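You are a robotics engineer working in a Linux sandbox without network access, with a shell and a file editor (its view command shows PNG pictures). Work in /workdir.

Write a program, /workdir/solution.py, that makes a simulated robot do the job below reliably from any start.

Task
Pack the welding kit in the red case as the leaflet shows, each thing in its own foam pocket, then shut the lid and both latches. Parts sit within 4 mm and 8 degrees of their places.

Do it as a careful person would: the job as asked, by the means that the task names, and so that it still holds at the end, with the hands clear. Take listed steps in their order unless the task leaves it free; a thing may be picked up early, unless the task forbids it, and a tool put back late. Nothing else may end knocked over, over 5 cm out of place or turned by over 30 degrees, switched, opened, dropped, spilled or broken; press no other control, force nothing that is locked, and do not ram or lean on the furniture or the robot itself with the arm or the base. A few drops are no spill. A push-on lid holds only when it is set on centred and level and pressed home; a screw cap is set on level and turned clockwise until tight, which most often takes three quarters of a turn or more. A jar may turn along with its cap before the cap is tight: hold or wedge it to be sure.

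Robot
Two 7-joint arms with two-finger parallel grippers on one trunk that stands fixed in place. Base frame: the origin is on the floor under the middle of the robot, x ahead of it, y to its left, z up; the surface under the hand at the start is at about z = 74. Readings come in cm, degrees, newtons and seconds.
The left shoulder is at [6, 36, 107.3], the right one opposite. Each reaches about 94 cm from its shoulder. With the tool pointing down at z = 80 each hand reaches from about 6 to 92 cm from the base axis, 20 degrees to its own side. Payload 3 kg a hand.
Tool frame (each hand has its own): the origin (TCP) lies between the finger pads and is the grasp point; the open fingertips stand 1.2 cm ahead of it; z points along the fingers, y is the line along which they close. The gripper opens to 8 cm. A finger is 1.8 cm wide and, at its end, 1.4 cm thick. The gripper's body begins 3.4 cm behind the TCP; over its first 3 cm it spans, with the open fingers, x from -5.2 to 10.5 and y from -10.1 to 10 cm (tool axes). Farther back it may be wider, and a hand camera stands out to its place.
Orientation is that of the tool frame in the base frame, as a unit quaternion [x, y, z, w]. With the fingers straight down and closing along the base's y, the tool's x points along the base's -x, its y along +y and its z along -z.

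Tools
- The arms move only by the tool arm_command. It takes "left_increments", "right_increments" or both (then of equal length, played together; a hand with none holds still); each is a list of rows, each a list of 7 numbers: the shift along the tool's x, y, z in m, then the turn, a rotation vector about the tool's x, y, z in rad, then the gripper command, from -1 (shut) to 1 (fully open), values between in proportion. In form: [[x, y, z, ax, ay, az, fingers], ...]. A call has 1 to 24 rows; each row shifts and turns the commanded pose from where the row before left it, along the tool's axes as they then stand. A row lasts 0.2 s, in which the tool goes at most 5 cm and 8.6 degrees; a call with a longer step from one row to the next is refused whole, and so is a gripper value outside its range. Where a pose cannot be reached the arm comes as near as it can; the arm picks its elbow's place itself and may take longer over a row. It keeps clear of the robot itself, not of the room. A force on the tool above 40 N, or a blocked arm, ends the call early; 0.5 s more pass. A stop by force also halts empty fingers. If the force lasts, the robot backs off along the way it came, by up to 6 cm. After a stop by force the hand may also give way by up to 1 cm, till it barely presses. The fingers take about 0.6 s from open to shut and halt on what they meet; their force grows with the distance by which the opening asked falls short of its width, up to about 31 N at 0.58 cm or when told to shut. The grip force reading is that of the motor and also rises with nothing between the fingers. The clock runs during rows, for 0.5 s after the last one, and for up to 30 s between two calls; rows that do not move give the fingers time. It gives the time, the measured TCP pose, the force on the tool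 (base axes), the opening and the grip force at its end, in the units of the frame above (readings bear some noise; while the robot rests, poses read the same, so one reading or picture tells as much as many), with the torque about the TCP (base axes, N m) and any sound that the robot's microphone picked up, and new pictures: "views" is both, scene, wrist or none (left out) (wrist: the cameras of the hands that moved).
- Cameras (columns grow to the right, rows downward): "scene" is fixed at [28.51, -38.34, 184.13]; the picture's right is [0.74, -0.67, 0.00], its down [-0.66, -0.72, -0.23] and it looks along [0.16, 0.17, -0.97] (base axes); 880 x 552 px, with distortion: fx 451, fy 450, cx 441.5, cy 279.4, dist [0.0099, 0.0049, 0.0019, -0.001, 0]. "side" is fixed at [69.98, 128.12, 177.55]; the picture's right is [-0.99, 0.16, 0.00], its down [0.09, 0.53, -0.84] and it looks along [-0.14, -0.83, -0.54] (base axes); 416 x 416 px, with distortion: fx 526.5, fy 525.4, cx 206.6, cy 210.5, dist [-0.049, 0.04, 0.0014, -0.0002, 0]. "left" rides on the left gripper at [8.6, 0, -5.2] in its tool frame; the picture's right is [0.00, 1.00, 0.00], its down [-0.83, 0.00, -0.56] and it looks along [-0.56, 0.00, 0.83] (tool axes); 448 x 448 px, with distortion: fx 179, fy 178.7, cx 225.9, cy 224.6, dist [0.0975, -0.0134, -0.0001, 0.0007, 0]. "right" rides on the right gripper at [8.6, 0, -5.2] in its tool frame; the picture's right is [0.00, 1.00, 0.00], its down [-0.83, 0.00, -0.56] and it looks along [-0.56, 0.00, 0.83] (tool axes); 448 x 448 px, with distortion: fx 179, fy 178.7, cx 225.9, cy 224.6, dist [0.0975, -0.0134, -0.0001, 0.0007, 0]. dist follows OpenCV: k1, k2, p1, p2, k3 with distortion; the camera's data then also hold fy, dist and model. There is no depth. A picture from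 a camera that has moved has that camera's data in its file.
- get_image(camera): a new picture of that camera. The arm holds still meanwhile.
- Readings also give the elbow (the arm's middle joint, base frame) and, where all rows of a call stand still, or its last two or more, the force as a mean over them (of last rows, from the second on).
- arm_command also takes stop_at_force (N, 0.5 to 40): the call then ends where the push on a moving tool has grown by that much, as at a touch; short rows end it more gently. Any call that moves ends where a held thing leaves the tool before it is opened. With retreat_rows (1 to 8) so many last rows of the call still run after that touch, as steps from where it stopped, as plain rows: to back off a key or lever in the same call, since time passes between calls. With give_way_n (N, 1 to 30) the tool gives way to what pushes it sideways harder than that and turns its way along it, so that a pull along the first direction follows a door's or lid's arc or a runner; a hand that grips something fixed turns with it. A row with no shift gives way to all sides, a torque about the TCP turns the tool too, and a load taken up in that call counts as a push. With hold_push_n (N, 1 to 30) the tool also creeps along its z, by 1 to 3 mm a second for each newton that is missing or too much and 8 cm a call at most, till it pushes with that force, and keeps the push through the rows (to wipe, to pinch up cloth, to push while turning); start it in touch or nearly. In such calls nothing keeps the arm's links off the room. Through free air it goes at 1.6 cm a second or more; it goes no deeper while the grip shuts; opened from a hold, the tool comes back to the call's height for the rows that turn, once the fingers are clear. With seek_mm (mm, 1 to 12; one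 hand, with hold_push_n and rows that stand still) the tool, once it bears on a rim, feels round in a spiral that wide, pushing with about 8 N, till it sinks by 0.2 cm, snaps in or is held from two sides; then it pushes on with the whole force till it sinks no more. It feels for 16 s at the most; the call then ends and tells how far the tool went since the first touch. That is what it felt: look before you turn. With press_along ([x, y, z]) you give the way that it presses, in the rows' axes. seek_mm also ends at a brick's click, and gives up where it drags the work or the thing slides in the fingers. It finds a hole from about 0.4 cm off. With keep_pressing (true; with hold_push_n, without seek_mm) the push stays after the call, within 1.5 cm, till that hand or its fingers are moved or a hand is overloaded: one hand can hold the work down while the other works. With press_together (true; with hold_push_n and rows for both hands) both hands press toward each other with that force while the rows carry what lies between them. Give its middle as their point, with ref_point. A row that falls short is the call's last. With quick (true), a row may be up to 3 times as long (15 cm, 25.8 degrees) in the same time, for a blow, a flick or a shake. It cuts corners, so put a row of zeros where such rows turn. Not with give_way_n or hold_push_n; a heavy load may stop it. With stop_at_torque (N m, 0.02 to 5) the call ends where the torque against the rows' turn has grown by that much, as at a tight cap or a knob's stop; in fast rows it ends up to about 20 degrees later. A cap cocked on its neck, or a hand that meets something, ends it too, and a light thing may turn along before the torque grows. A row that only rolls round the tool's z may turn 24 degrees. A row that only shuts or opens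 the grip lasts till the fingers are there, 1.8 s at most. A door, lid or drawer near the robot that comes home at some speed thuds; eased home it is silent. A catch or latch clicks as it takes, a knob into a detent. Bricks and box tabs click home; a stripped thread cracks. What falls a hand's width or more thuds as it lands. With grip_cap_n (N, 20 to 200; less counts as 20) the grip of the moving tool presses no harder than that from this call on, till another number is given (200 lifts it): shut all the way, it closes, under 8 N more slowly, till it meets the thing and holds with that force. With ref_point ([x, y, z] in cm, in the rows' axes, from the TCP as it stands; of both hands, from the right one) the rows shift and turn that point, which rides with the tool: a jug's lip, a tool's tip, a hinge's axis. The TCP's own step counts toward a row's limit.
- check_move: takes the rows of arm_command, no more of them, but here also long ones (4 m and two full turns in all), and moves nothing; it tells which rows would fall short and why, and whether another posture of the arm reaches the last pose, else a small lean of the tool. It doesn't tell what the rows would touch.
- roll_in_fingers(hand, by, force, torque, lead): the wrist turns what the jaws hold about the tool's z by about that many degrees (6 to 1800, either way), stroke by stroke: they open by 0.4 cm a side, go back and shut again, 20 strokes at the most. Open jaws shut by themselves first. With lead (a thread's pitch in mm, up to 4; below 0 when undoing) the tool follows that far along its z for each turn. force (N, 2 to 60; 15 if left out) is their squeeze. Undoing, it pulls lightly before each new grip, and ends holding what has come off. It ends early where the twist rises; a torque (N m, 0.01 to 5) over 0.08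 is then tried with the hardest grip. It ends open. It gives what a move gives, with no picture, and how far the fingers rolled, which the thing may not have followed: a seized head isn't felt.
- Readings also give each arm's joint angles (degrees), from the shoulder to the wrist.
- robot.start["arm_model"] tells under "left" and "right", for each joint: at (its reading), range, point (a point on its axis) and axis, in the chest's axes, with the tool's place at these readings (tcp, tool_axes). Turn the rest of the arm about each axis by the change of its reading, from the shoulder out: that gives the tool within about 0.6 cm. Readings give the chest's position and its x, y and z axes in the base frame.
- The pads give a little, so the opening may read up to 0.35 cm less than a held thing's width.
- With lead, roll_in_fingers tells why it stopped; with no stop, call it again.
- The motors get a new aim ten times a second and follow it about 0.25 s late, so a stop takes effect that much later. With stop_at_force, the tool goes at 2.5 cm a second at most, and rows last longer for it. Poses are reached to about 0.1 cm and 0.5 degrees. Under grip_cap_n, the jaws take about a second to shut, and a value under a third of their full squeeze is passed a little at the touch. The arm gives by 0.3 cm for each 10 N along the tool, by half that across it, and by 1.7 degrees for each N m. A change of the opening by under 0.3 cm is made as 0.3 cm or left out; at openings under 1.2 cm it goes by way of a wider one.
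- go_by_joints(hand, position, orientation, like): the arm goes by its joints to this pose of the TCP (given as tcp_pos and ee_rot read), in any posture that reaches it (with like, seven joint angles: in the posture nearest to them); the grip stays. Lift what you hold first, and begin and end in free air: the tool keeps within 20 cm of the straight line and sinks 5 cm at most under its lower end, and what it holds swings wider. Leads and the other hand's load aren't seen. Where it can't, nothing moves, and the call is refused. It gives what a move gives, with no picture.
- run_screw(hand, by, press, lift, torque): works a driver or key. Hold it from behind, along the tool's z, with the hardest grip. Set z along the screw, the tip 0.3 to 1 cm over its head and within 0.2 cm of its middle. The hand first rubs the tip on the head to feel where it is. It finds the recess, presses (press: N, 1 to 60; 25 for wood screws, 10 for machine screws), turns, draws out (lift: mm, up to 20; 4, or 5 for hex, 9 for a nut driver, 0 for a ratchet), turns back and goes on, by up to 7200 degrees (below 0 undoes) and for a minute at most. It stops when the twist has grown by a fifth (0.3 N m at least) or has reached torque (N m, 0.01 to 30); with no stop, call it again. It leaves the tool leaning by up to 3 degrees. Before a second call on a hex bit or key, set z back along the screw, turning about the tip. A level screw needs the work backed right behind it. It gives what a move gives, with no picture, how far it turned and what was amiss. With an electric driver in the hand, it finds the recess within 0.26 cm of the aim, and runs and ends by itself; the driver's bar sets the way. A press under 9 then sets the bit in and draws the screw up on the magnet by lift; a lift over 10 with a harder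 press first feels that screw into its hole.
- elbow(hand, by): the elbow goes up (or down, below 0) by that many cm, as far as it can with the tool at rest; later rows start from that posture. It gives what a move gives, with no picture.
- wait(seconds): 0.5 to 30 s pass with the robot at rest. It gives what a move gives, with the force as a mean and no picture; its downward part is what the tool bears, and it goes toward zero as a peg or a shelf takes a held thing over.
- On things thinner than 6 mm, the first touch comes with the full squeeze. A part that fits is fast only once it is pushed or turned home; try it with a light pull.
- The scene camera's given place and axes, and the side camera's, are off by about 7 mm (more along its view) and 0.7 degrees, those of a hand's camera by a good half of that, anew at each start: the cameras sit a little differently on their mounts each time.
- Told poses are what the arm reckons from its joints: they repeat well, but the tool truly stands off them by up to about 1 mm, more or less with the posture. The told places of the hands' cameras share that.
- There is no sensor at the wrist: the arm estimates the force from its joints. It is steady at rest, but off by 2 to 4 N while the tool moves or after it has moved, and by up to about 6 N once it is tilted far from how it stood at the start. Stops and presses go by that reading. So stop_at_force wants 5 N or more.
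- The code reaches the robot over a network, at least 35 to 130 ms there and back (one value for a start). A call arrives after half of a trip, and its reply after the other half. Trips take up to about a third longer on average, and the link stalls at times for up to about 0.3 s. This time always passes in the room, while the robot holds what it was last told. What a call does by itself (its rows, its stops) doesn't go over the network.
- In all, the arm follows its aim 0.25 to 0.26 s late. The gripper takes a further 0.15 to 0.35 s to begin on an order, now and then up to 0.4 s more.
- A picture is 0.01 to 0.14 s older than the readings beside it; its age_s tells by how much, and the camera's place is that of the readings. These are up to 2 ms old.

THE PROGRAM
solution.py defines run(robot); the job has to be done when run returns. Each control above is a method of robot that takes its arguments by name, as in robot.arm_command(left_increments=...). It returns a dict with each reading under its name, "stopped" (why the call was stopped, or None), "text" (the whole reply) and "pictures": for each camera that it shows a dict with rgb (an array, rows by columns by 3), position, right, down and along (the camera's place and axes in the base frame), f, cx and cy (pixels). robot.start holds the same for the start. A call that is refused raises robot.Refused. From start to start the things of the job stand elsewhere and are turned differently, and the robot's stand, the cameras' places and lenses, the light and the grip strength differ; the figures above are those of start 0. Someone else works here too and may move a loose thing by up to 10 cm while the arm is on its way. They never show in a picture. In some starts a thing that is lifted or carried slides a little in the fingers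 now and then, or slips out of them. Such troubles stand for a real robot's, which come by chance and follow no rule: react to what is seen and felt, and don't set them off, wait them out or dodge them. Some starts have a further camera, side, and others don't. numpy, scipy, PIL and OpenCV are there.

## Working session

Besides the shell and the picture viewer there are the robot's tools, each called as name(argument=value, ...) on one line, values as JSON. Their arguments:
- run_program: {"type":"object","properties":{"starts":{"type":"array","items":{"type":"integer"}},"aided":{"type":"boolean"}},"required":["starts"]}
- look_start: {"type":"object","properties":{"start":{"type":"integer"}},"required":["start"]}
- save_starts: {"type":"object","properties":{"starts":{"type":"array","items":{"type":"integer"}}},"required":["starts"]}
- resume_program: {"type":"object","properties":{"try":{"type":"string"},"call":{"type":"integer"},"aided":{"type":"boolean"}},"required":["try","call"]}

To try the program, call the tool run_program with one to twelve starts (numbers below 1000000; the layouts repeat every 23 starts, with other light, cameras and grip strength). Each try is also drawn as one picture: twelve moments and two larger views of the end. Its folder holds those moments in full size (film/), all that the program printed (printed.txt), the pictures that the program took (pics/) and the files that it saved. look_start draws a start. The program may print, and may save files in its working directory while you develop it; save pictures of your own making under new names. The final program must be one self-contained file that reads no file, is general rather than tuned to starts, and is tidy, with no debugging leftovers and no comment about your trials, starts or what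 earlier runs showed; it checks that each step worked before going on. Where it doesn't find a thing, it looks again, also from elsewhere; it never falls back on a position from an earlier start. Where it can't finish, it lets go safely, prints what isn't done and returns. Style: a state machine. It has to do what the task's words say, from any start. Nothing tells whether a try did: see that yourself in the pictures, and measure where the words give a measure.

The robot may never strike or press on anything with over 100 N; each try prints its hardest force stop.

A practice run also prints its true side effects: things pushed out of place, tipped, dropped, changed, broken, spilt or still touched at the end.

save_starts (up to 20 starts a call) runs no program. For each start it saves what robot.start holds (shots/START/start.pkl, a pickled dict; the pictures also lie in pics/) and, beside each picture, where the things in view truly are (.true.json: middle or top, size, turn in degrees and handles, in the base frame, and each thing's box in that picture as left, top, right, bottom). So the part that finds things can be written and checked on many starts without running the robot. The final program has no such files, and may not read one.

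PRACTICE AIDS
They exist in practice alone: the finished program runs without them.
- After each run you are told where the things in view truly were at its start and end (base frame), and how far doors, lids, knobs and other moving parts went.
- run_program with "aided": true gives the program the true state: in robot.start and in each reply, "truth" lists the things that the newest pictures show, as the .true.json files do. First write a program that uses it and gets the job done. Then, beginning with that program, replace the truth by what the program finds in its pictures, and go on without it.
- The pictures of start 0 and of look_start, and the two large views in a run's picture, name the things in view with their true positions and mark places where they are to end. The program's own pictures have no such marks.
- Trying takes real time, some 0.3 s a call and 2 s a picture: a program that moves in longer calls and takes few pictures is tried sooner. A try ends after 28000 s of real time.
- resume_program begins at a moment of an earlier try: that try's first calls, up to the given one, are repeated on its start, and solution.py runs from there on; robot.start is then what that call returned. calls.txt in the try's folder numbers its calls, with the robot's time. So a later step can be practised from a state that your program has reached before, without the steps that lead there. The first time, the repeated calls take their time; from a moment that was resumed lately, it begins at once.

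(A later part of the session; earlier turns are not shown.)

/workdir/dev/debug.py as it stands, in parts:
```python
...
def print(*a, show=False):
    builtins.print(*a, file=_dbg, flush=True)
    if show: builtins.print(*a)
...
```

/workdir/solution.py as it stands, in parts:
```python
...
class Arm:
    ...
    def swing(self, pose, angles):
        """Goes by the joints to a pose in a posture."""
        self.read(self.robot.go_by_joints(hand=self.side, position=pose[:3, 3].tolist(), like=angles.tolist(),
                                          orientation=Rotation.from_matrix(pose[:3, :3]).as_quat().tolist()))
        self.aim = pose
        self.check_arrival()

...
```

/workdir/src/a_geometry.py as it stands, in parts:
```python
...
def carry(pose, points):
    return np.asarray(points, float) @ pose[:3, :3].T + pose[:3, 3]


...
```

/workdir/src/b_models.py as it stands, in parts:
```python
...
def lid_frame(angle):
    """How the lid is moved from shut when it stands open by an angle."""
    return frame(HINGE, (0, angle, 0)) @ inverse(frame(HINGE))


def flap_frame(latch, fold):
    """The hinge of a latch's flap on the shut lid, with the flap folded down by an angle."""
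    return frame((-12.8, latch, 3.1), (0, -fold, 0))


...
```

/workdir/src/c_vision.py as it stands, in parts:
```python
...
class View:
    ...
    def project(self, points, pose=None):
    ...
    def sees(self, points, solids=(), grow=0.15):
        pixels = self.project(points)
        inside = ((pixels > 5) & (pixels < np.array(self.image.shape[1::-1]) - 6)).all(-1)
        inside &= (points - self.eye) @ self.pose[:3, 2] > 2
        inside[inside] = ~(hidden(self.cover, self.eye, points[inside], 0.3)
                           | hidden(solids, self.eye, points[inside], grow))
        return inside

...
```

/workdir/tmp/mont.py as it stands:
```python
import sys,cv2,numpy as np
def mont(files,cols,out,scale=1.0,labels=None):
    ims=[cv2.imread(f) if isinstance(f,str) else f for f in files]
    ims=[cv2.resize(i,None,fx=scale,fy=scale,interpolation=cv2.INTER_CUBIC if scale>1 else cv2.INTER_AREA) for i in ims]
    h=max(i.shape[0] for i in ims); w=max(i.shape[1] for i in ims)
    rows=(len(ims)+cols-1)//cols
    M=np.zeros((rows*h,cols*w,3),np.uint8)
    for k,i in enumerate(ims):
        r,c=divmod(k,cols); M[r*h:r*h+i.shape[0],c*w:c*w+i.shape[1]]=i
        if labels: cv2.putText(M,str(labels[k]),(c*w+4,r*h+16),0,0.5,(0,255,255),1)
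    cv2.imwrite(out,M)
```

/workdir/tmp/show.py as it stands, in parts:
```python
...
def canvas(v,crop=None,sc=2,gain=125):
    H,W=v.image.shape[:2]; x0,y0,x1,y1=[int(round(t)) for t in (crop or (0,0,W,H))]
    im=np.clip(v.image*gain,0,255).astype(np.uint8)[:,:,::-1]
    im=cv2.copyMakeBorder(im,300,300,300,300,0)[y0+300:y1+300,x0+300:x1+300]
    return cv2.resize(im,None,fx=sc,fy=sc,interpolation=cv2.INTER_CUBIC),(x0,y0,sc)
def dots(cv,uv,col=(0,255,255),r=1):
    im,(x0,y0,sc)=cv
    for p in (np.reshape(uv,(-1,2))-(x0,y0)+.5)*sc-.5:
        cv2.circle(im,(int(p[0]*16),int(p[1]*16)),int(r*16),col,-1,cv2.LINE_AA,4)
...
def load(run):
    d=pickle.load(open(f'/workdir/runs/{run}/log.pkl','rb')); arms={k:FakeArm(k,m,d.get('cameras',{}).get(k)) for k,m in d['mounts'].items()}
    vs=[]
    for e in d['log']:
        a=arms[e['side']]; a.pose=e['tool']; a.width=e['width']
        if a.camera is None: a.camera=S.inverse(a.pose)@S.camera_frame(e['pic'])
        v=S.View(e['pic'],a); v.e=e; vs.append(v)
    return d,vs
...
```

```bash
cd /workdir && cat src/c_vision.py
```

```text
# ---------------------------------------------------------------------------- pictures

def camera_frame(picture):
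    axes = np.array([picture["right"], picture["down"], picture["along"]], float).T
    return frame(picture["position"], Rotation.from_matrix(axes).as_rotvec(degrees=True))


def step_of(change, contrast):
    """How much of a change of colour is of the expected kind."""
    return (change * contrast[..., :3]).sum(-1) + np.abs(change.mean(-1)) * contrast[..., 3]


class View:
    """A hand camera's picture, balanced so that the grey of the bench is about 1."""

    def __init__(self, picture, arm):
        self.arm, self.tool = arm, arm.pose
        self.cover = moved(arm.pose, PALM + fingers(arm.width))
        self.focal = np.array([picture["f"], picture.get("fy", picture["f"])], float)
        self.centre = np.array([picture["cx"], picture["cy"]], float)
        self.lens = picture.get("dist", [0] * 5)
        image = np.asarray(picture["rgb"], np.float32)
        pixels = image[:image.shape[0] * 3 // 5:4, ::4].reshape(-1, 3)
        plain = pixels[(np.ptp(pixels, axis=1) < 0.3 * pixels.max(1)) & (pixels.max(1) > 50)]
        self.image = cv2.GaussianBlur(image / np.median(plain if len(plain) > 50 else pixels + 1, 0), (0, 0), 0.6)

    @property
    def pose(self):
        return self.tool @ self.arm.camera @ self.arm.mount

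    @property
    def eye(self):
        return self.pose[:3, 3]

    def project(self, points, pose=None):
        pose = self.pose if pose is None else pose
        local = (points - pose[:3, 3]) @ pose[:3, :3]
        x, y = np.moveaxis(np.clip(local[..., :2] / np.maximum(local[..., 2:], 1e-3), -1.6, 1.6), -1, 0)
        k1, k2, p1, p2, k3 = self.lens
        r = x * x + y * y
        gain = 1 + r * (k1 + r * (k2 + r * k3))
        bent = [x * gain + 2 * p1 * x * y + p2 * (r + 2 * x * x), y * gain + 2 * p2 * x * y + p1 * (r + 2 * y * y)]
        return np.stack(bent, -1) * self.focal + self.centre

    def sample(self, pixels):
        pixels = pixels.astype(np.float32)
        return cv2.remap(self.image, pixels[..., 0], pixels[..., 1], cv2.INTER_CUBIC, None, cv2.BORDER_REPLICATE)

    def sees(self, points, solids=(), grow=0.15):
        pixels = self.project(points)
        inside = ((pixels > 5) & (pixels < np.array(self.image.shape[1::-1]) - 6)).all(-1)
        inside &= (points - self.eye) @ self.pose[:3, 2] > 2
        inside[inside] = ~(hidden(self.cover, self.eye, points[inside], 0.3)
                           | hidden(solids, self.eye, points[inside], grow))
        return inside

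    def light(self, points, solids):
        """How light it is where these points show; not a number if they are hidden."""
        points = points[self.sees(points, solids)]
        return np.median(self.sample(self.project(points[None]))) if len(points) else np.nan

    def across(self, points, along, out):
        """The way out across each edge in the picture."""
        pixels = self.project(points)
        across = unit(self.project(points + 0.01 * along) - pixels)[:, ::-1] * (1, -1)
        return across * np.sign(((self.project(points + 0.01 * out) - pixels) * across).sum(1, keepdims=True) + 1e-12)

    def edges(self, points, along, out, contrast, reach):
        """Looks across each model edge, up to reach pixels, for the strongest step of its contrast.

        Gives where that lies, the way across the edge and how clear the step is, from 0 to 1.
        """
        pixels, across = self.project(points), self.across(points, along, out)
        tangent = across[:, ::-1] * (1, -1)
        offsets = np.arange(-round(reach * 4) - 4, round(reach * 4) + 5) / 4
        lines = pixels[:, None] + offsets[:, None] * across[:, None]
        colours = sum(self.sample(lines + side * tangent[:, None]) for side in (-1, 0, 1)) / 3
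        steps = step_of(colours[:, 6:] - colours[:, :-6], contrast[:, None])
        best, rows = steps[:, 1:-1].argmax(1) + 1, np.arange(len(points))
        before, peak, after = (steps[rows, best + k] for k in (-1, 0, 1))
        clear = np.clip(peak / (colours.mean((1, 2)) + 0.15) / 0.04 - 0.4, 0, 1) * (peak >= np.maximum(before, after))
        offset = offsets[best + 3] + (clear > 0) * (after - before) / (8 * np.abs(2 * peak - before - after) + 1e-9)
        return pixels + offset[:, None] * across, across, clear


def adjust(misses, weights, start, doubt, scale):
    """The values near zero, within their doubt, that make the misses (pixels) small; outliers count little."""
    values = start.copy()
    for _ in range(3):
        miss = misses(values)
        slopes = np.stack([(misses(values + step) - miss) / 1e-3 for step in np.eye(len(values)) * 1e-3], 1)
        weighted = slopes.T * weights / (1 + (miss / scale) ** 2) ** 2
        values -= np.linalg.solve(weighted @ slopes + np.diag(doubt ** -2), weighted @ miss + values / doubt ** 2)
    return values


@dataclass
class Fit:
    """A fitted frame, the share of the edges in view that agree with it, and how many were in view."""
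    pose: np.ndarray
    agreement: float = 0.0
    count: int = 0


def fit(views, model, pose, doubt, reaches, solids=(), axes=np.eye(4), arm=None):
    """Fits a thing's frame to the edges of its model, and the mount of an arm's camera if one is given.

    The doubt tells how far the thing may be shifted along the axes, and turned about them.
    """
    pivot = axes.copy()
    pivot[:3, 3] = pose[:3, 3]
    rest = inverse(pivot) @ pose
    doubt = np.r_[doubt, [0.3] * 3 + [0.5] * 3 if arm else []]
    values = np.r_[np.zeros(6), np.r_[arm.mount[:3, 3], turn_of(arm.mount)] if arm else []]

    def placed(v):
        return pivot @ frame(v[:3], v[3:6]) @ rest

    def misses(v):
        now, mount = placed(v), frame(v[6:9], v[9:]) if arm else None
        return np.concatenate([
            ((view.project(carry(now, points), view.tool @ arm.camera @ mount if arm else None) - found) * across).sum(1)
            for view, points, found, across, _ in matches])

    for reach in reaches:
        pose, matches = placed(values), []
        for view in views:
            edges = model(carry(inverse(pose), view.eye))
            points, along, out, contrast = (column[view.sees(carry(pose, edges[0]), solids)] for column in edges)
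            if len(points):
                matches.append((view, points, *view.edges(
                    carry(pose, points), along @ pose[:3, :3].T, out @ pose[:3, :3].T, contrast, reach)))
        if not matches:
            return Fit(pose)
        clear = np.concatenate([match[-1] for match in matches])
        values = adjust(misses, 2 * clear, values, doubt, max(0.6, reach / 2))
        if arm:
            arm.mount = frame(values[6:9], values[9:])
    play = 0.025 if len({view.arm for view in views}) == 1 else 0.06
    slack = np.concatenate([0.3 + play * view.focal[0] / np.linalg.norm(carry(pose, points) - view.eye, axis=1)
                            for view, points, *_ in matches])
    return Fit(placed(values), np.mean(clear * np.clip(2 - np.abs(misses(values)) / slack, 0, 1)), len(clear))


def slide(views, model, pose, reach, solids=()):
    """The frame shifted on the level, by up to reach, to where its model's edges show best; and how well."""
    shifts = plane_points(np.eye(4), *[np.linspace(-reach, reach, 15)] * 2, 0).reshape(-1, 1, 3)
    scores = [np.zeros((len(shifts), 10))]
    for view in views:
        edges = carry_edges(pose, model(carry(inverse(pose), view.eye)))
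        points, along, out, contrast = (column[view.sees(edges[0], solids)][::2] for column in edges)
        if len(points):
            pixels, across = view.project(points + shifts), view.across(points, along, out)
            inner, outer = view.sample(pixels - 1.3 * across), view.sample(pixels + 1.3 * across)
            scores.append(np.clip(step_of(outer - inner, contrast) / ((outer + inner).mean(-1) + 0.3) / 0.08, -0.5, 1))
    scores = np.hstack(scores).mean(1)
    return shift(*shifts[scores.argmax(), 0]) @ pose, scores.max()


def plane_points(pose, xs, ys, z):
    return carry(pose, np.stack([*np.meshgrid(xs, ys), np.full((len(ys), len(xs)), z)], -1))


def redness(colours):
    red, green, blue = np.moveaxis(colours, -1, 0)
    return np.clip(((red - np.maximum(green, blue)) / (red + 0.1) - 0.25) * 5, 0, 1) * (green < 1.4 * blue + 0.05)


def spot_case(view):
    """The case's frame, roughly, from its red rim."""
    cell = 0.3
    xs, ys = np.arange(0, 100, cell), np.arange(-80, 50, cell)
    points = plane_points(np.eye(4), xs, ys, BENCH_HEIGHT + FOAM_HEIGHT + RIM)
    red = (redness(view.sample(view.project(points))) * view.sees(points)).astype(np.float32)
    span = np.arange(-90, 91) * cell
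    best = (-np.inf, None)
    for yaw in np.arange(-45, 46, 1.5):
        local = np.abs(plane_points(spin(z=-yaw), span, span, 0))
        inset = np.minimum(11.5 - local[..., 0], 19 - local[..., 1])
        rim, within = np.abs(inset) < 0.3, (inset > 1.2) & (inset < 3)
        match = cv2.filter2D(red, -1, (rim / rim.sum() - within / within.sum()).astype(np.float32),
                             borderType=cv2.BORDER_CONSTANT)
        row, column = np.unravel_index(match.argmax(), match.shape)
        if match.max() > best[0]:
            best = match.max(), frame((xs[column], ys[row], BENCH_HEIGHT + FOAM_HEIGHT), (0, 0, yaw))
    return best[1]


class TopView:
    """The views merged into one picture from above, sharp at a height over the bench."""

    CELL = 0.2

    def __init__(self, views, bench, height, solids):
        xs, ys = np.arange(-21.2, 46, self.CELL), np.arange(-45, 58, self.CELL)
        points = plane_points(bench, xs, ys, height - FOAM_HEIGHT)
        total, weights = np.zeros(points.shape), np.full(points.shape[:2], 1e-12)
        for view in views:
            far = np.linalg.norm(view.eye - points, axis=-1)
            steep = (view.eye[2] - points[..., 2]) / far
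            seen = (steep > 0.45) & (far < 42)
            seen[seen] = view.sees(points[seen], solids)
            weight = seen * steep ** 10 / far ** 2
            total += weight[..., None] * view.sample(view.project(points))
            weights += weight
        self.points, self.seen, self.yaw = points, weights > 1e-9, heading(bench)
        closest = ndimage.distance_transform_edt(~self.seen, return_distances=False, return_indices=True)
        shades = np.log(np.maximum(total / weights[..., None], 0) + 0.1)[tuple(closest)].astype(np.float32)
        self.light = shades.mean(-1)
        self.tint = (shades - self.light[..., None]) @ np.exp(np.radians([0, 120, 240]) * 1j)

    def showing(self, colour):
        """How strongly each cell shows a colour."""
        if colour in HUES:
            hue, spread_of_hue = HUES[colour]
            off = np.angle(self.tint * np.exp(-1j * np.radians(hue)), deg=True)
            return np.minimum(np.abs(self.tint), 0.7) * np.exp(-(off / spread_of_hue) ** 2)
        return self.light * (-1 if colour in ("dark", "hole") else 1) - 0.5 * np.abs(self.tint)

    def match(self, kind, rest):
        """How well the kind's colours match at each cell, with its frame at rest over that cell."""
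        cells = int((kind.radius + 3) / self.CELL)
        points = plane_points(np.eye(4), *[np.arange(-cells, cells + 1) * self.CELL] * 2, 0)
        tops = np.array([solid.moved(rest).met(np.array([0, 0, 1e3]), points) for solid in kind.solids])
        colours = np.where(np.isfinite(tops.min(0)), np.array([s.colour for s in kind.solids])[tops.argmin(0)], "")
        scores = []
        for colour in kind.colours:
            inside = (colours == colour) | (colours == "hole") & (colour == "dark")
            if inside.any():
                around = ndimage.binary_dilation(inside, iterations=2 if kind.radius < 1.5 else 4) & ~inside
                scores.append(cv2.filter2D(self.showing(colour).astype(np.float32), -1,
                                           (inside / inside.sum() - around / around.sum()).astype(np.float32)))
        return np.prod(np.maximum(scores, 0), axis=0) ** (1 / len(scores))

    def guesses(self, kind, rest, free, count):
        """Frames in which a part of that kind may rest, at up to count places among the free cells."""
        yaws = np.arange(0, kind.repeat or (1 if rest[2, 2] > 0.9 else 360), 10)
        scores = np.array([self.match(kind, spin(z=yaw) @ rest) for yaw in yaws])
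        best = scores.max(0) * (self.seen & free)
        rows, columns = np.nonzero((best == ndimage.maximum_filter(best, 13)) & (best > 0.02))
        for k in np.argsort(-best[rows, columns])[:count]:
            by_yaw = scores[:, rows[k], columns[k]]
            peaks = (by_yaw >= np.maximum(np.roll(by_yaw, 1), np.roll(by_yaw, -1))) & (by_yaw > 0.85 * by_yaw.max())
            for yaw in yaws[peaks][np.argsort(-by_yaw[peaks])[:4]]:
                yield frame((*self.points[rows[k], columns[k], :2], BENCH_HEIGHT), (0, 0, self.yaw + yaw)) @ rest
```

```bash
cd /workdir && sed -n '/call508\] CHOOSE/,/SHUT/p' runs/022_start12/debug.txt | cut -c1-150 | grep -v "check 0.[6-9]\|check 1.0"; echo; sed -n '/call643/,/call688/p' runs/022_start0/debug.txt | cut -c1-150; echo;  sed -n '/call547\] CHOOSE/,/call587/p' runs/022_start5/debug.txt | cut -c1-150 | grep -v "check 0.[7-9]\|check 1.0"
```

```text
[986s cpu96 call508] CHOOSE woodenblo(-11,39,0) key(4,-28,-135)
[986s cpu96 call508] INSPECT key [  4. -28.] right yaw135 slant0 skew0 open2.8 lid12.0 direct 
   #116 inspect 0.66 n80 d[-0.02  0.12  0.  ] r[-0.   0.   0.2] z74.00
[994s cpu97 call511] PICK key [  4.  -27.9] right yaw135 slant0 skew0 open2.8 lid12.0 direct 
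   #117 hover 0.59 n174 d[-0.03 -0.01  0.03] r[-0.  -0.   0.1] z74.03
   #117 last 0.57 n93 d[-0.04 -0.   -0.  ] r[ 0.  -0.   0.2] z74.03
   #118 load 0.50 n48 d[ 0.01 -0.03  0.12] r[ 0.6  0.  -1.1]
[1006s cpu97 call518] INSERT 
   #119 load 0.29 n47 d[ 0. -0.  0.] r[0. 0. 0.]
   #119 load 0.44 n49 d[-0.05  0.01 -0.05] r[-0.1  1.4  1.2]
   #119 case 0.91 n100 d[ 0.06 -0.    0.04] r[-0.   0.   0.2] z76.20
      call532 arm_command [] stopped in row 5 (right hand): the force on the tool changed by as much as was asked; the commanded pose now lies on the 
   down d[-0.02 -0.02  1.06] r[-0.1 -0.2  0. ] F[-0.3  1.1 -0.2] w1.54 q[ 14.  13.   1. 162. -12.   5.  26.] (True, np.float64(0.6000000000000001))
   #120 load 0.32 n47 d[ 0. -0.  0.] r[ 0. -0.  0.]
   #120 load 0.38 n48 d[-0.03  0.01 -0.06] r[-0.2  1.3  1.3]
   #120 case 0.99 n101 d[-0.01 -0.02  0.  ] r[-0.  0.  0.] z76.20
   down d[ 0.05 -0.03  0.61] r[ 0.3  0.2 -0.1] F[-0.5  0.2  1.3] w1.54 q[ 12.  14.   2. 162. -12.   4.  25.] (False, np.float64(0.6000000000000001))
[1047s cpu97 call540] CHECK 
[1048s cpu97 call541] CHOOSE 
[1048s cpu97 call541] REVIEW 
   #124 case 0.61 n1012 d[-0.   -0.02 -0.04] r[ 0.1 -0.   0.1] z76.16
[1072s cpu100 call555] PRESS 
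      call560 arm_command [] stopped in row 5 (right hand): the force on the tool changed by as much as was asked; the commanded pose now lies on the 
   proud 0.09977977158219176
[1087s cpu100 call561] CHOOSE woodenblo(-11,39,0)
[1087s cpu100 call561] REVIEW 
   #127 case 0.62 n1018 d[-0.01  0.01  0.03] r[ 0.  0. -0.] z76.19
[1110s cpu104 call575] SHUT 

      call643 arm_command [] stopped in row 10 (left hand): the force on the tool changed by as much as was asked; the commanded pose now lies on the 
   down d[ 0.07 -0.01  0.95] r[ 0.1 -0.3 -0. ] F[ 0.6 -0.8  2.1] w1.97 q[ 61.  49.   3.  90.   3.  34. -30.] (True, np.float64(0.5))
   #138 load 0.96 n47 d[ 0.01 -0.    0.  ] r[0. 0. 0.]
   #138 case 1.00 n116 d[-0.02 -0.   -0.02] r[ 0.  -0.   0.1] z76.20
   down d[ 0.03 -0.01  0.52] r[-0.   0.4 -0. ] F[ 0.3 -1.9  3.1] w1.97 q[ 60.  50.   4.  90.   3.  34. -31.] (False, np.float64(0.5))
[1249s cpu120 call651] CHECK 
   #139 check 1.00 n56 d[-0.01 -0.02 -0.09] r[ 0.3 -0.1  0.1] z75.10
[1250s cpu120 call652] CHOOSE 
[1250s cpu122 call652] INSPECT key [ 21.  -28.4] right yaw-80 slant15 skew0 open2.8 lid105.0 direct 
   #140 inspect 0.62 n87 d[ 0.03  0.1  -0.  ] r[-0.   0.  -1.2] z74.05
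[1264s cpu122 call659] PICK key [ 21.  -28.3] right yaw-81 slant15 skew0 open2.8 lid105.0 direct 
   #141 hover 0.65 n181 d[ 0.01 -0.01 -0.02] r[0.  0.  0.2] z74.03
   #141 last 0.71 n94 d[ 0.01 -0.02 -0.  ] r[ 0.  -0.   0.3] z74.02
   #142 load 0.63 n76 d[ 0.02 -0.05  0.05] r[ 0.1  0.  -0.7]
[1276s cpu123 call666] INSERT 
   #143 load 0.77 n76 d[0.01 0.   0.01] r[ 0.  0. -0.]
   #143 case 1.00 n75 d[-0.06 -0.1   0.01] r[-0.  -0.  -0.1] z76.21
   down d[0.01 0.04 0.54] r[ 0.1 -0.2  0. ] F[ 0.2 -1.4  2.3] w1.54 q[  0.  17.   1. 149.  -0.  29.   1.] (False, np.float64(0.5))
[1292s cpu123 call675] CHECK 
   #144 check 1.00 n5 d[-0.    0.02 -0.07] r[-0.4  0.   0.4] z75.20
[1293s cpu123 call676] CHOOSE 
[1293s cpu123 call676] REVIEW 
   #147 case 0.66 n1015 d[ 0.01  0.05 -0.12] r[ 0.1 -0.   0.3] z76.08
   #147 check 0.83 n320 d[ 0.   -0.01  0.06] r[ 0.3 -0.3  0. ] z74.56
   #147 check 0.84 n151 d[-0.01 -0.03  0.04] r[-1.3  0.3 -0. ] z74.56
   #147 check 0.82 n165 d[-0.01 -0.09  0.1 ] r[-0.7  1.8  0. ] z74.61
   #147 check 0.75 n226 d[-0.04  0.    0.04] r[-0.3 -0.4 -0. ] z74.53
   #147 check 0.79 n53 d[ 0.01 -0.01  0.19] r[-0.4 -0.5 -0. ] z74.71
   #147 check 0.63 n107 d[ 0.04 -0.02 -0.03] r[-0.2 -0.2  0. ] z74.47
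   #147 check 0.75 n106 d[ 0.03 -0.   -0.02] r[ 0.1 -0.8 -0. ] z74.47
   #147 check 0.98 n176 d[-0.02  0.01 -0.02] r[ 0.1 -0.6 -0. ] z74.50
   #147 check 0.97 n176 d[-0.01 -0.04 -0.02] r[0.7 0.2 0. ] z74.49
   #147 check 0.85 n128 d[0.01 0.01 0.04] r[-0.9 -0.6 -0. ] z74.50
   #147 check 0.84 n127 d[0.02 0.03 0.02] r[-1.1  0.4  0. ] z74.47
   #147 check 0.90 n123 d[0.02 0.03 0.06] r[-1.1 -1.2 -0. ] z74.51
   #147 check 0.90 n124 d[-0.02  0.05  0.02] r[ 1.   0.6 -0.2] z74.87
   #147 check 0.81 n163 d[ 0.08 -0.02  0.05] r[1.4 0.1 0.7] z75.43
   #147 check 0.93 n94 d[-0.   -0.04  0.07] r[0.8 0.1 0.4] z75.14
   #147 check 0.89 n84 d[-0.    0.06  0.04] r[ 0.3 -0.5 -0.1] z75.10
   #147 check 0.51 n50 d[-0.02 -0.05  0.2 ] r[-0.3 -0.9  0.5] z75.29
[1306s cpu127 call683] PRESS 
      call687 arm_command [] stopped in row 24 (right hand): the force on the tool changed by as much as was asked; the commanded pose now lies on the
   proud 0.3659935805565482
[1326s cpu128 call688] CHOOSE woodenblo(-11,38,0) key(-5,-16,90)

[1075s cpu111 call547] CHOOSE woodenblo(-10,39,0) key(18,-36,165)
[1075s cpu111 call547] INSPECT key [ 18. -36.] right yaw75 slant0 skew0 open2.8 lid105.0 direct 
   #121 inspect 0.80 n94 d[ 0.04 -0.04  0.  ] r[0.  0.  0.1] z74.00
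[1080s cpu111 call550] PICK key [ 18. -36.] right yaw75 slant0 skew0 open2.8 lid105.0 direct 
   #122 hover 0.71 n187 d[0.   0.04 0.11] r[ 0.   0.  -0.1] z74.11
   #122 last 0.74 n93 d[ 0.  0. -0.] r[ 0.   0.  -0.3] z74.11
   #123 load 0.56 n61 d[0.01 0.01 0.05] r[ 0.1  0.  -0.2]
[1093s cpu112 call557] INSERT 
   #124 load 0.57 n61 d[ 0. -0.  0.] r[ 0.  0. -0.]
   #124 case 0.99 n75 d[ 0.11 -0.05 -0.03] r[-0.  -0.  -0.3] z76.19
   down d[ 0.03 -0.05  0.59] r[-0.1  0.1 -0. ] F[-0.1 -0.1 -1. ] w1.54 q[ 15.  17.   1. 155.  -1.   8.  16.] (False, np.float64(0.5))
[1107s cpu112 call566] CHECK 
[1108s cpu112 call567] CHOOSE 
[1108s cpu112 call567] REVIEW 
   #128 case 0.68 n932 d[-0.01  0.06 -0.09] r[0.  0.  0.4] z76.10
   #128 check 0.39 n100 d[-0.04 -0.08  0.27] r[ 0.5 -2.3  0.7] z75.41
[1130s cpu116 call581] PRESS 
      call586 arm_command [] stopped in row 5 (right hand): the force on the tool changed by as much as was asked; the commanded pose now lies on the 
   proud 0.2944523083494346
[1150s cpu116 call587] CHOOSE woodenblo(-10,39,0) key(-5,-16,90)
```

```bash
cd /workdir && cat > tmp/t50.py <<'E'
from show import *
ims=[]
for run,ns in (('022_start12',(120,121,124)),('022_start0',(143,144,147)),('022_start5',(124,125,128))):
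    d,vs=load(run)
    case=[n[4] for n in d['notes'] if n[0]<=ns[0]][-1]
    for n in ns:
        v=vs[n]; p=S.carry(case,(-5.4,-12,0)); m=v.project(p[None])[0]; h=70 if n==ns[2] else 150
        cv=canvas(v,(m[0]-h,m[1]-h,m[0]+h,m[1]+h),440/2/h,200); ims.append(cv[0][:440,:440])
mont(ims,3,'tmp/a.png')
E
cd tmp && python t50.py 2>&1 | tail -3; ls; cd ..; python - <<'E'
E
```

```text
a.png
allfake.sh
allfeas.sh
b.png
c.png
cal_015_start100.pkl
cal_015_start101.pkl
cal_015_start102.pkl
cal_015_start103.pkl
cal_015_start104.pkl
cal_015_start105.pkl
cal_015_start106.pkl
cal_015_start107.pkl
cal_015_start108.pkl
cal_015_start109.pkl
cal_015_start110.pkl
cal_015_start111.pkl
case0.json
debug.txt
det.py
dims.py
dims2.py
f1.txt
f2.txt
fake
fake.py
feas.py
fk_14.txt
fk_19.txt
foamcal.py
foamfit.py
geo.py
keys.pkl
layouts.pkl
layouts.py
m.png
m2.png
mkroutes.py
mont.py
ov.py
plotlay.py
prof
routes.pkl
routes.py
show.py
src_ctx4
src_ctx5
src_old1
sub.py
t1.py
t10.py
t11.py
t12.py
t13.py
t14.py
t15.py
t16.py
t17.py
t18.py
t19.py
t2.py
t20.py
t21.py
t22.py
t23.py
t24.py
t25.py
t26.py
t27.py
t28.py
t29.py
t3.py
t30.py
t31.py
t32.py
t33.py
t4.py
t40.py
t41.py
t42.py
t43.py
t44.py
t45.py
t46.py
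t47.py
t5.py
t50.py
t6.py
t7.py
t8.py
t9.py
v12r.npy
v12r2.npy
when.py
why.py
```

```bash
cd /workdir && python tmp/t50.py 2>&1 | tail -3
```

```text
(no output)
```

View /workdir/tmp/a.png

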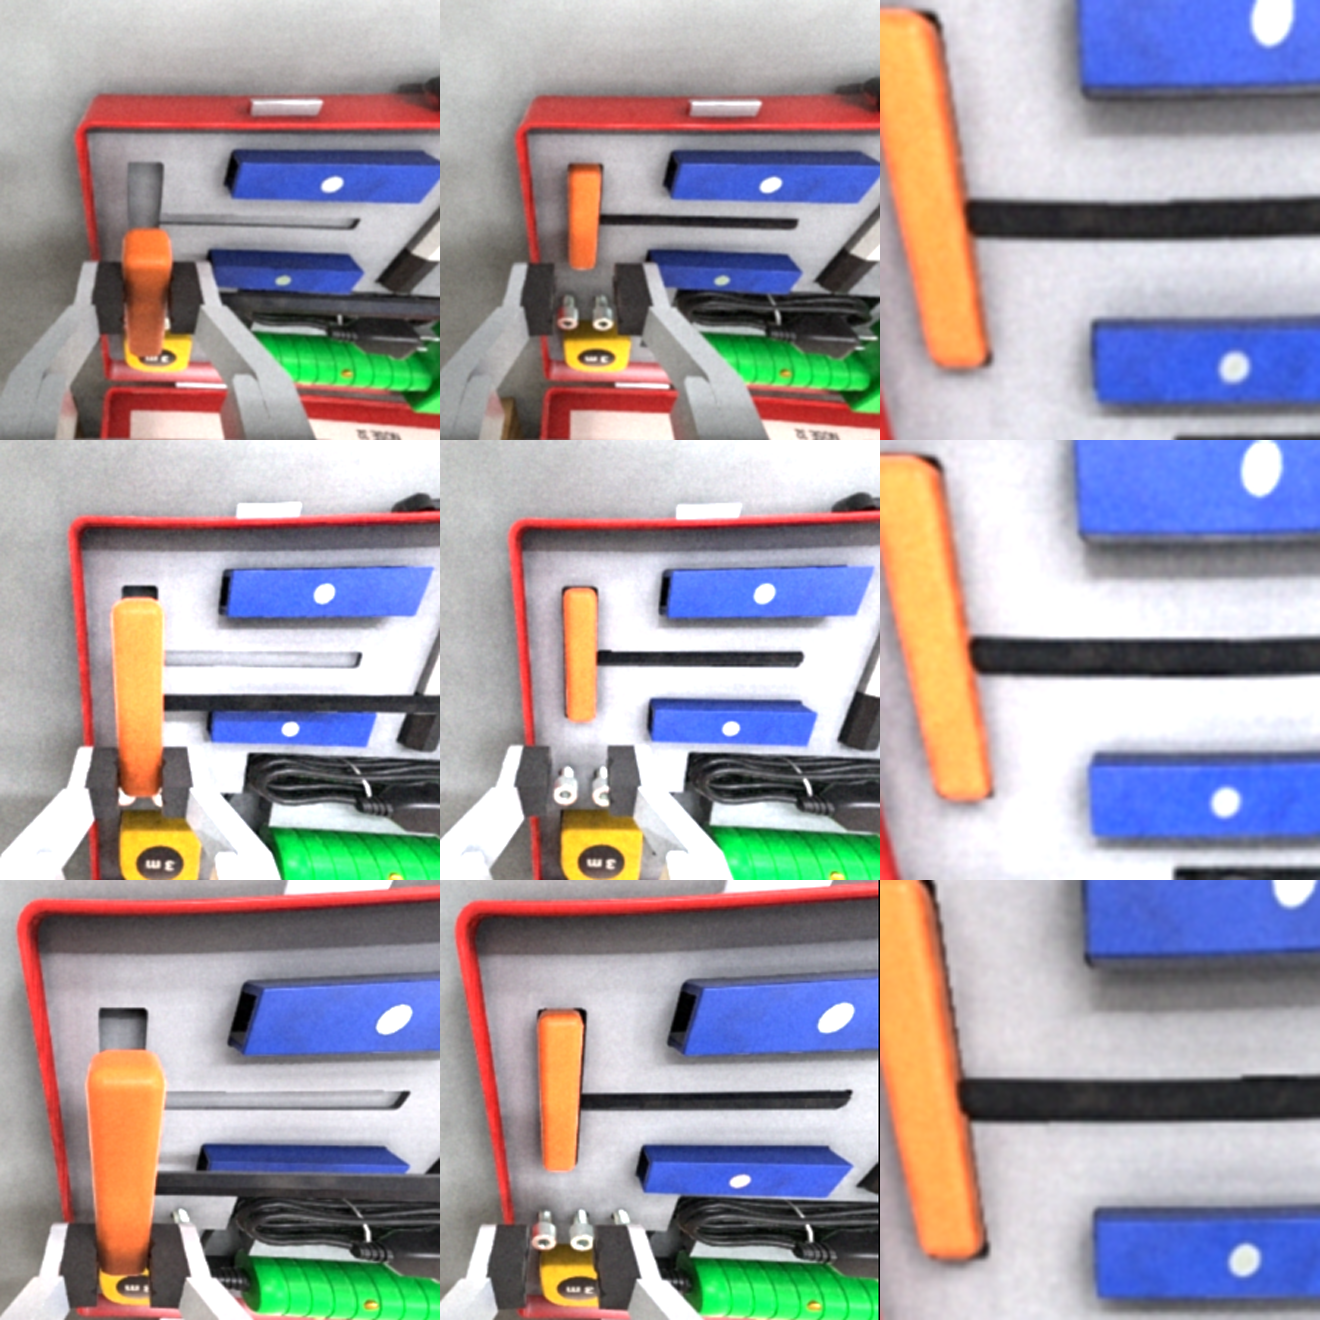

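```bash
cd /workdir && cat > tmp/t51.py <<'E'
import pickle,glob,numpy as np
for f in sorted(glob.glob('runs/*/log.pkl')):
    d=pickle.load(open(f,'rb'))
    if not isinstance(d,dict) or 'log' not in d: continue
    seen=[]
    for n,e in enumerate(d['log']):
        t=e.get('truth')
        if not t: continue
        L=t if isinstance(t,list) else list(t.values())
        for x in L:
            if 'key' in str(x.get('name','')).lower() if isinstance(x,dict) else False: seen.append((n,x))
    print(f,len(d['log']),len(seen), seen[-1] if seen else '')
d=pickle.load(open('runs/022_start5/log.pkl','rb'))
for n in (121,124,125,128): 
    t=d['log'][n]['truth']; print(n,type(t),len(t),[x['name'] for x in t] if isinstance(t,list) else t.keys())
E
python tmp/t51.py | cut -c1-400
```

```text
runs/009_start12/log.pkl 0 0 
runs/009_start20/log.pkl 0 0 
runs/010_start12/log.pkl 28 0 
runs/010_start20/log.pkl 28 0 
runs/012_start12/log.pkl 38 0 
runs/012_start3/log.pkl 23 0 
runs/013_start12/log.pkl 40 0 
runs/014_start12/log.pkl 165 0 
runs/015_start100/log.pkl 109 0 
runs/015_start101/log.pkl 92 0 
runs/015_start102/log.pkl 104 0 
runs/015_start103/log.pkl 114 0 
runs/015_start104/log.pkl 115 0 
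runs/015_start105/log.pkl 98 69 (97, {'name': 'orange die key', 'centre': [71.5, -57.3, 74.8], 'size': [12.0, 7.2, 1.6], 'yaw': 180.0, 'tilt': 0, 'foot_top_z': [74.0, 75.6]})
runs/015_start106/log.pkl 94 0 
runs/015_start107/log.pkl 109 0 
runs/015_start108/log.pkl 85 57 (82, {'name': 'orange die key', 'centre': [72.8, -48.1, 74.8], 'size': [12.0, 7.2, 1.6], 'yaw': 125.0, 'tilt': 0, 'foot_top_z': [74.0, 75.6]})
runs/015_start109/log.pkl 81 41 (79, {'name': 'orange die key', 'centre': [75.7, -37.9, 74.8], 'size': [12.0, 7.2, 1.6], 'yaw': 168.0, 'tilt': 0, 'foot_top_z': [74.0, 75.6]})
runs/015_start110/log.pkl 103 0 
runs/015_start111/log.pkl 88 0 
runs/016_start12/log.pkl 31 0 
runs/016_start8/log.pkl 31 0 
runs/017_start12/log.pkl 36 0 
runs/018_start12/log.pkl 19 0 
runs/019_start12/log.pkl 25 0 
runs/020_start0/log.pkl 113 0 
runs/020_start12/log.pkl 144 0 
runs/020_start5/log.pkl 153 0 
runs/021_start5/log.pkl 76 0 
runs/022_start0/log.pkl 263 0 
runs/022_start12/log.pkl 129 0 
runs/022_start3/log.pkl 139 0 
runs/022_start5/log.pkl 245 0 
121 <class 'list'> 16 ['finished welder with tied flex', 'small cup die', 'small nose die', 'medium cup die', 'medium nose die', 'large cup die', 'large nose die', 'die bolt', 'die bolt', 'die bolt', 'white trial coupler', 'white trial coupler', 'blue stand foot', 'blue stand foot', 'yellow tape measure', 'pipe marker']
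124 <class 'list'> 16 ['finished welder with tied flex', 'small cup die', 'small nose die', 'medium cup die', 'medium nose die', 'large cup die', 'large nose die', 'die bolt', 'die bolt', 'die bolt', 'white trial coupler', 'white trial coupler', 'blue stand foot', 'blue stand foot', 'yellow tape measure', 'pipe marker']
125 <class 'list'> 16 ['finished welder with tied flex', 'small cup die', 'small nose die', 'medium cup die', 'medium nose die', 'large cup die', 'large nose die', 'die bolt', 'die bolt', 'die bolt', 'white trial coupler', 'white trial coupler', 'blue stand foot', 'blue stand foot', 'yellow tape measure', 'pipe marker']
128 <class 'list'> 16 ['finished welder with tied flex', 'small cup die', 'small nose die', 'medium cup die', 'medium nose die', 'large cup die', 'large nose die', 'die bolt', 'die bolt', 'die bolt', 'white trial coupler', 'white trial coupler', 'blue stand foot', 'blue stand foot', 'yellow tape measure', 'pipe marker']
```

```bash
cd /workdir && ls -la --time-style=full-iso runs/022_start*/{solution.py,debug.txt} | cut -c30-; sed -n '/call593\] SEARCH/,/call771/p' runs/022_start5/debug.txt | cut -c1-150; sed -n '645,720p' runs/022_start5/calls.txt | tr '\n' ';' | sed 's/arm_command/a/g;s/go_by_joints/j/g'; sed -n '/call490/,/call537/p' runs/022_start0/debug.txt | cut -c1-150
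```

```text
64 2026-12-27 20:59:53.709043698 +0000 runs/022_start0/debug.txt
48 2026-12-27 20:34:52.801765189 +0000 runs/022_start0/solution.py
13 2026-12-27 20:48:23.213787023 +0000 runs/022_start12/debug.txt
48 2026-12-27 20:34:52.938057911 +0000 runs/022_start12/solution.py
89 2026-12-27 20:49:35.649789671 +0000 runs/022_start3/debug.txt
48 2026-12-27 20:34:53.710608565 +0000 runs/022_start3/solution.py
09 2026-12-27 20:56:45.338843566 +0000 runs/022_start5/debug.txt
48 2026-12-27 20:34:52.326534778 +0000 runs/022_start5/solution.py
[1166s cpu123 call593] SEARCH 
   #143 case 1.00 n25 d[-0.02 -0.08  0.01] r[-0.   0.  -0.1] z76.18
   no look (24, -16) no camera gets a view of that place
      call664 arm_command ['heard: click'] None
   #146 case 1.00 n30 d[-0.13 -0.16 -0.01] r[ 0.  -0.  -0.1] z76.16
[1350s cpu139 call690] CHOOSE woodenblo(-10,39,0)
[1350s cpu139 call690] SEARCH 
   #153 case 0.85 n103 d[ 0.01  0.15 -0.01] r[ 0. -0.  0.] z76.15
SEARCH: the latch is not between the fingers
[1405s cpu143 call718] RECOVER 
   #154 case 0.80 n118 d[ 0.   -0.08 -0.  ] r[-0. -0.  0.] z76.15
[1418s cpu143 call726] CHOOSE woodenblo(-10,39,0)
[1418s cpu143 call726] SEARCH 
   #168 case 0.85 n104 d[-0.02  0.05  0.  ] r[-0. -0.  0.] z76.15
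SEARCH: the latch is not between the fingers
[1494s cpu151 call771] RECOVER 
645 1257.9 s a;646 1260.1 s a;647 1261.0 s a;648 1266.6 s a;649 1270.2 s a;650 1273.0 s j;651 1274.7 s j;652 1276.4 s j;653 1277.3 s j;654 1278.1 s a;655 1279.3 s j;656 1280.5 s j;657 1281.3 s a;658 1284.0 s j;659 1285.8 s j;660 1287.6 s j;661 1290.1 s j;662 1295.6 s a;663 1298.9 s a;664 1301.5 s a;665 1302.7 s a;666 1305.0 s j;667 1307.2 s j;668 1309.7 s j;669 1311.3 s j;670 1312.9 s a;671 1314.7 s a;672 1315.8 s j;673 1317.7 s j;674 1319.9 s a;675 1322.2 s a;676 1323.2 s a;677 1328.6 s a;678 1332.2 s a;679 1335.6 s j;680 1338.2 s j;681 1339.2 s j;682 1340.9 s a;683 1341.7 s a;684 1343.2 s j;685 1344.4 s j;686 1345.2 s a;687 1346.5 s j;688 1348.2 s j;689 1349.0 s j;690 1349.8 s a;691 1354.1 s j;692 1355.7 s j;693 1356.8 s j;694 1357.5 s a;695 1359.7 s j;696 1361.2 s a;697 1362.4 s j;698 1364.0 s j;699 1364.9 s j;700 1365.7 s a;701 1370.9 s j;702 1373.0 s j;703 1375.2 s j;704 1380.8 s a;705 1384.2 s a;706 1386.4 s a;707 1388.3 s a;708 1390.1 s j;709 1391.7 s j;710 1393.2 s j;711 1394.7 s j;712 1395.5 s a;713 1397.3 s a;714 1398.5 s j;715 1399.5 s j;716 1401.7 s a;717 1404.5 s a;718 1405.4 s a;719 1407.4 s a;720 1408.6 s a;      call490 arm_command [] stopped in row 17 (right hand): the force on the tool changed by as much as was asked; the commanded pose now lies on the
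   down d[-0.02  0.09  0.02] r[ 0.3 -0.1 -0. ] F[-0.3 -0.9  0.2] w1.97 q[  -0.   16.   10.  156.   20.    8. -100.] (True, np.float64(0.0))
[932s cpu90 call492] CHECK 
   #115 check 1.00 n56 d[-0.01  0.   -0.05] r[-1.2 -0.3 -0.1] z75.12
[933s cpu90 call493] CHOOSE 
   #116 case 1.00 n20 d[-0.    0.17  0.01] r[ 0.  -0.   0.3] z76.18
   #116 case 1.00 n20 d[-0.    0.17  0.01] r[ 0.  -0.   0.3] z76.18
CHOOSE: the foam does not show where it was
[947s cpu93 call500] RECOVER 
   #117 case 0.98 n194 d[-0.01  0.06 -0.  ] r[ 0. -0.  0.] z76.17
[962s cpu94 call509] CHOOSE woodenblo(-11,38,0) key(21,-28,10) standfoot(16,15,70)
   #118 case 1.00 n20 d[0.03 0.13 0.03] r[-0.   0.   0.1] z76.20
   #118 case 1.00 n20 d[0.02 0.13 0.03] r[-0.   0.   0.1] z76.20
CHOOSE: the foam does not show where it was
[976s cpu97 call515] RECOVER 
   #119 case 1.00 n194 d[ 0.01 -0.03  0.03] r[-0. -0.  0.] z76.20
[990s cpu97 call523] CHOOSE woodenblo(-11,38,0) key(21,-28,10) standfoot(16,15,70)
   #120 case 0.98 n20 d[ 0.01  0.13 -0.02] r[-0.  0. -0.] z76.17
   #120 case 0.98 n20 d[ 0.01  0.13 -0.02] r[-0.  0. -0.] z76.17
CHOOSE: the foam does not show where it was
[1002s cpu101 call529] RECOVER 
   #121 case 1.00 n194 d[-0.02  0.01 -0.01] r[ 0.  0. -0.] z76.19
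[1015s cpu101 call537] CHOOSE woodenblo(-11,38,0) key(21,-28,10) standfoot(16,15,70)
```

View /workdir/runs/022_start5/film.png

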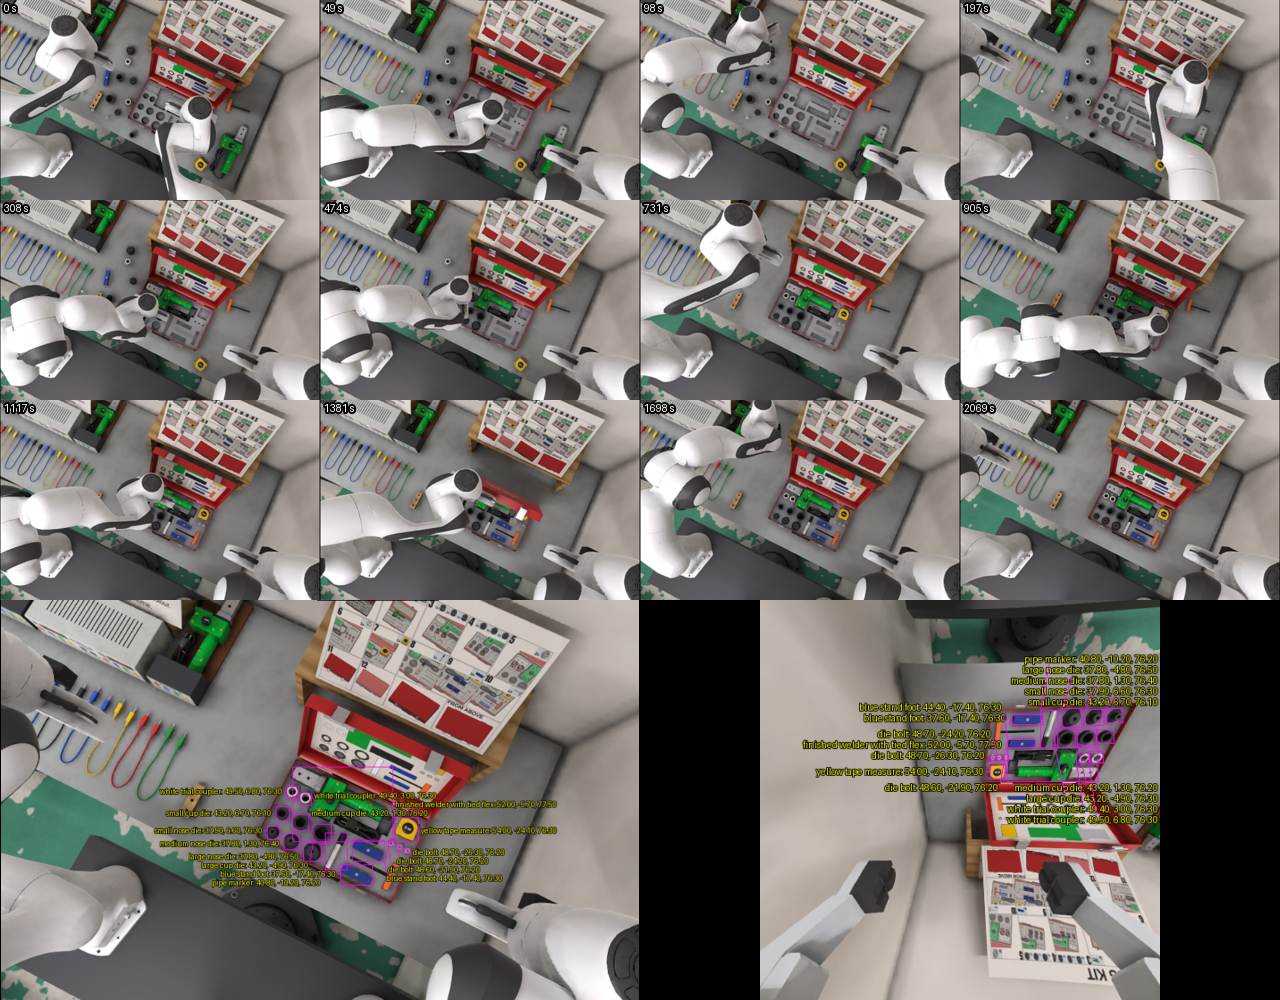

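```bash
cd /workdir && cat > tmp/t52.py <<'E'
from show import *
run=sys.argv[1]; latch=float(sys.argv[2])
d,vs=load(run); case=d['case']
ims=[];lab=[]
P=S.carry(case@S.lid_frame(105)@S.flap_frame(latch,0),[(0,0,0),(-4,0,0),(0,0,-4)])
last=-1e9
for n,v in enumerate(vs):
    if v.sees(P).all() and np.linalg.norm(v.eye-P[0])<32 and v.e['time']-last>float(sys.argv[3]):
        last=v.e['time']
        m=v.project(P).mean(0); h=int(179*7/np.linalg.norm(v.eye-P[0]))+8
        cv=canvas(v,(m[0]-h,m[1]-h,m[0]+h,m[1]+h),220/2/h,125)
        for f,c in ((0,(0,255,0)),(45,(0,255,255)),(90,(255,0,255))):
            dots(cv,v.project(S.carry(case@S.lid_frame(105)@S.flap_frame(latch,f),[(-4.4,y,0) for y in np.linspace(-1.5,1.5,7)])),c,1.3)
        ims.append(cv[0][:220,:220]); lab.append(f"{n} {v.e['time']:.0f}")
print(len(ims))
mont(ims[:30],6,'tmp/a.png',labels=lab[:30])
E
python tmp/t52.py 022_start5 11 20; grep -n "lid12\|lid20" runs/022_start5/debug.txt | cut -c1-100
```

```text
0
192:[755s cpu82 call393] INSPECT marker [26.4 -9.3] right yaw125 slant46 skew0 open2.7 lid12.0  
195:[764s cpu87 call399] PICK marker [26.6 -9.2] right yaw125 slant46 skew0 open2.7 lid12.0  
204:[807s cpu90 call418] INSPECT marker [ 12. -36.] right yaw-90 slant0 skew0 open2.7 lid12.0 direct
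206:[815s cpu91 call422] PICK marker [ 12. -36.] right yaw-90 slant0 skew0 open2.7 lid12.0 direct 
231:[944s cpu98 call487] INSPECT stand foot [19.4 17.5] left yaw174 slant0 skew0 open3.2 lid12.0  
234:[955s cpu99 call493] PICK stand foot [19.4 17.5] left yaw174 slant0 skew0 open3.2 lid12.0 directTraceback (most recent call last):
  File "/workdir/tmp/t52.py", line 16, in <module>
    mont(ims[:30],6,'tmp/a.png',labels=lab[:30])
    ~~~~^^^^^^^^^^^^^^^^^^^^^^^^^^^^^^^^^^^^^^^^
  File "/workdir/tmp/mont.py", line 5, in mont
    h=max(i.shape[0] for i in ims); w=max(i.shape[1] for i in ims)
ValueError: max() iterable argument is empty
```

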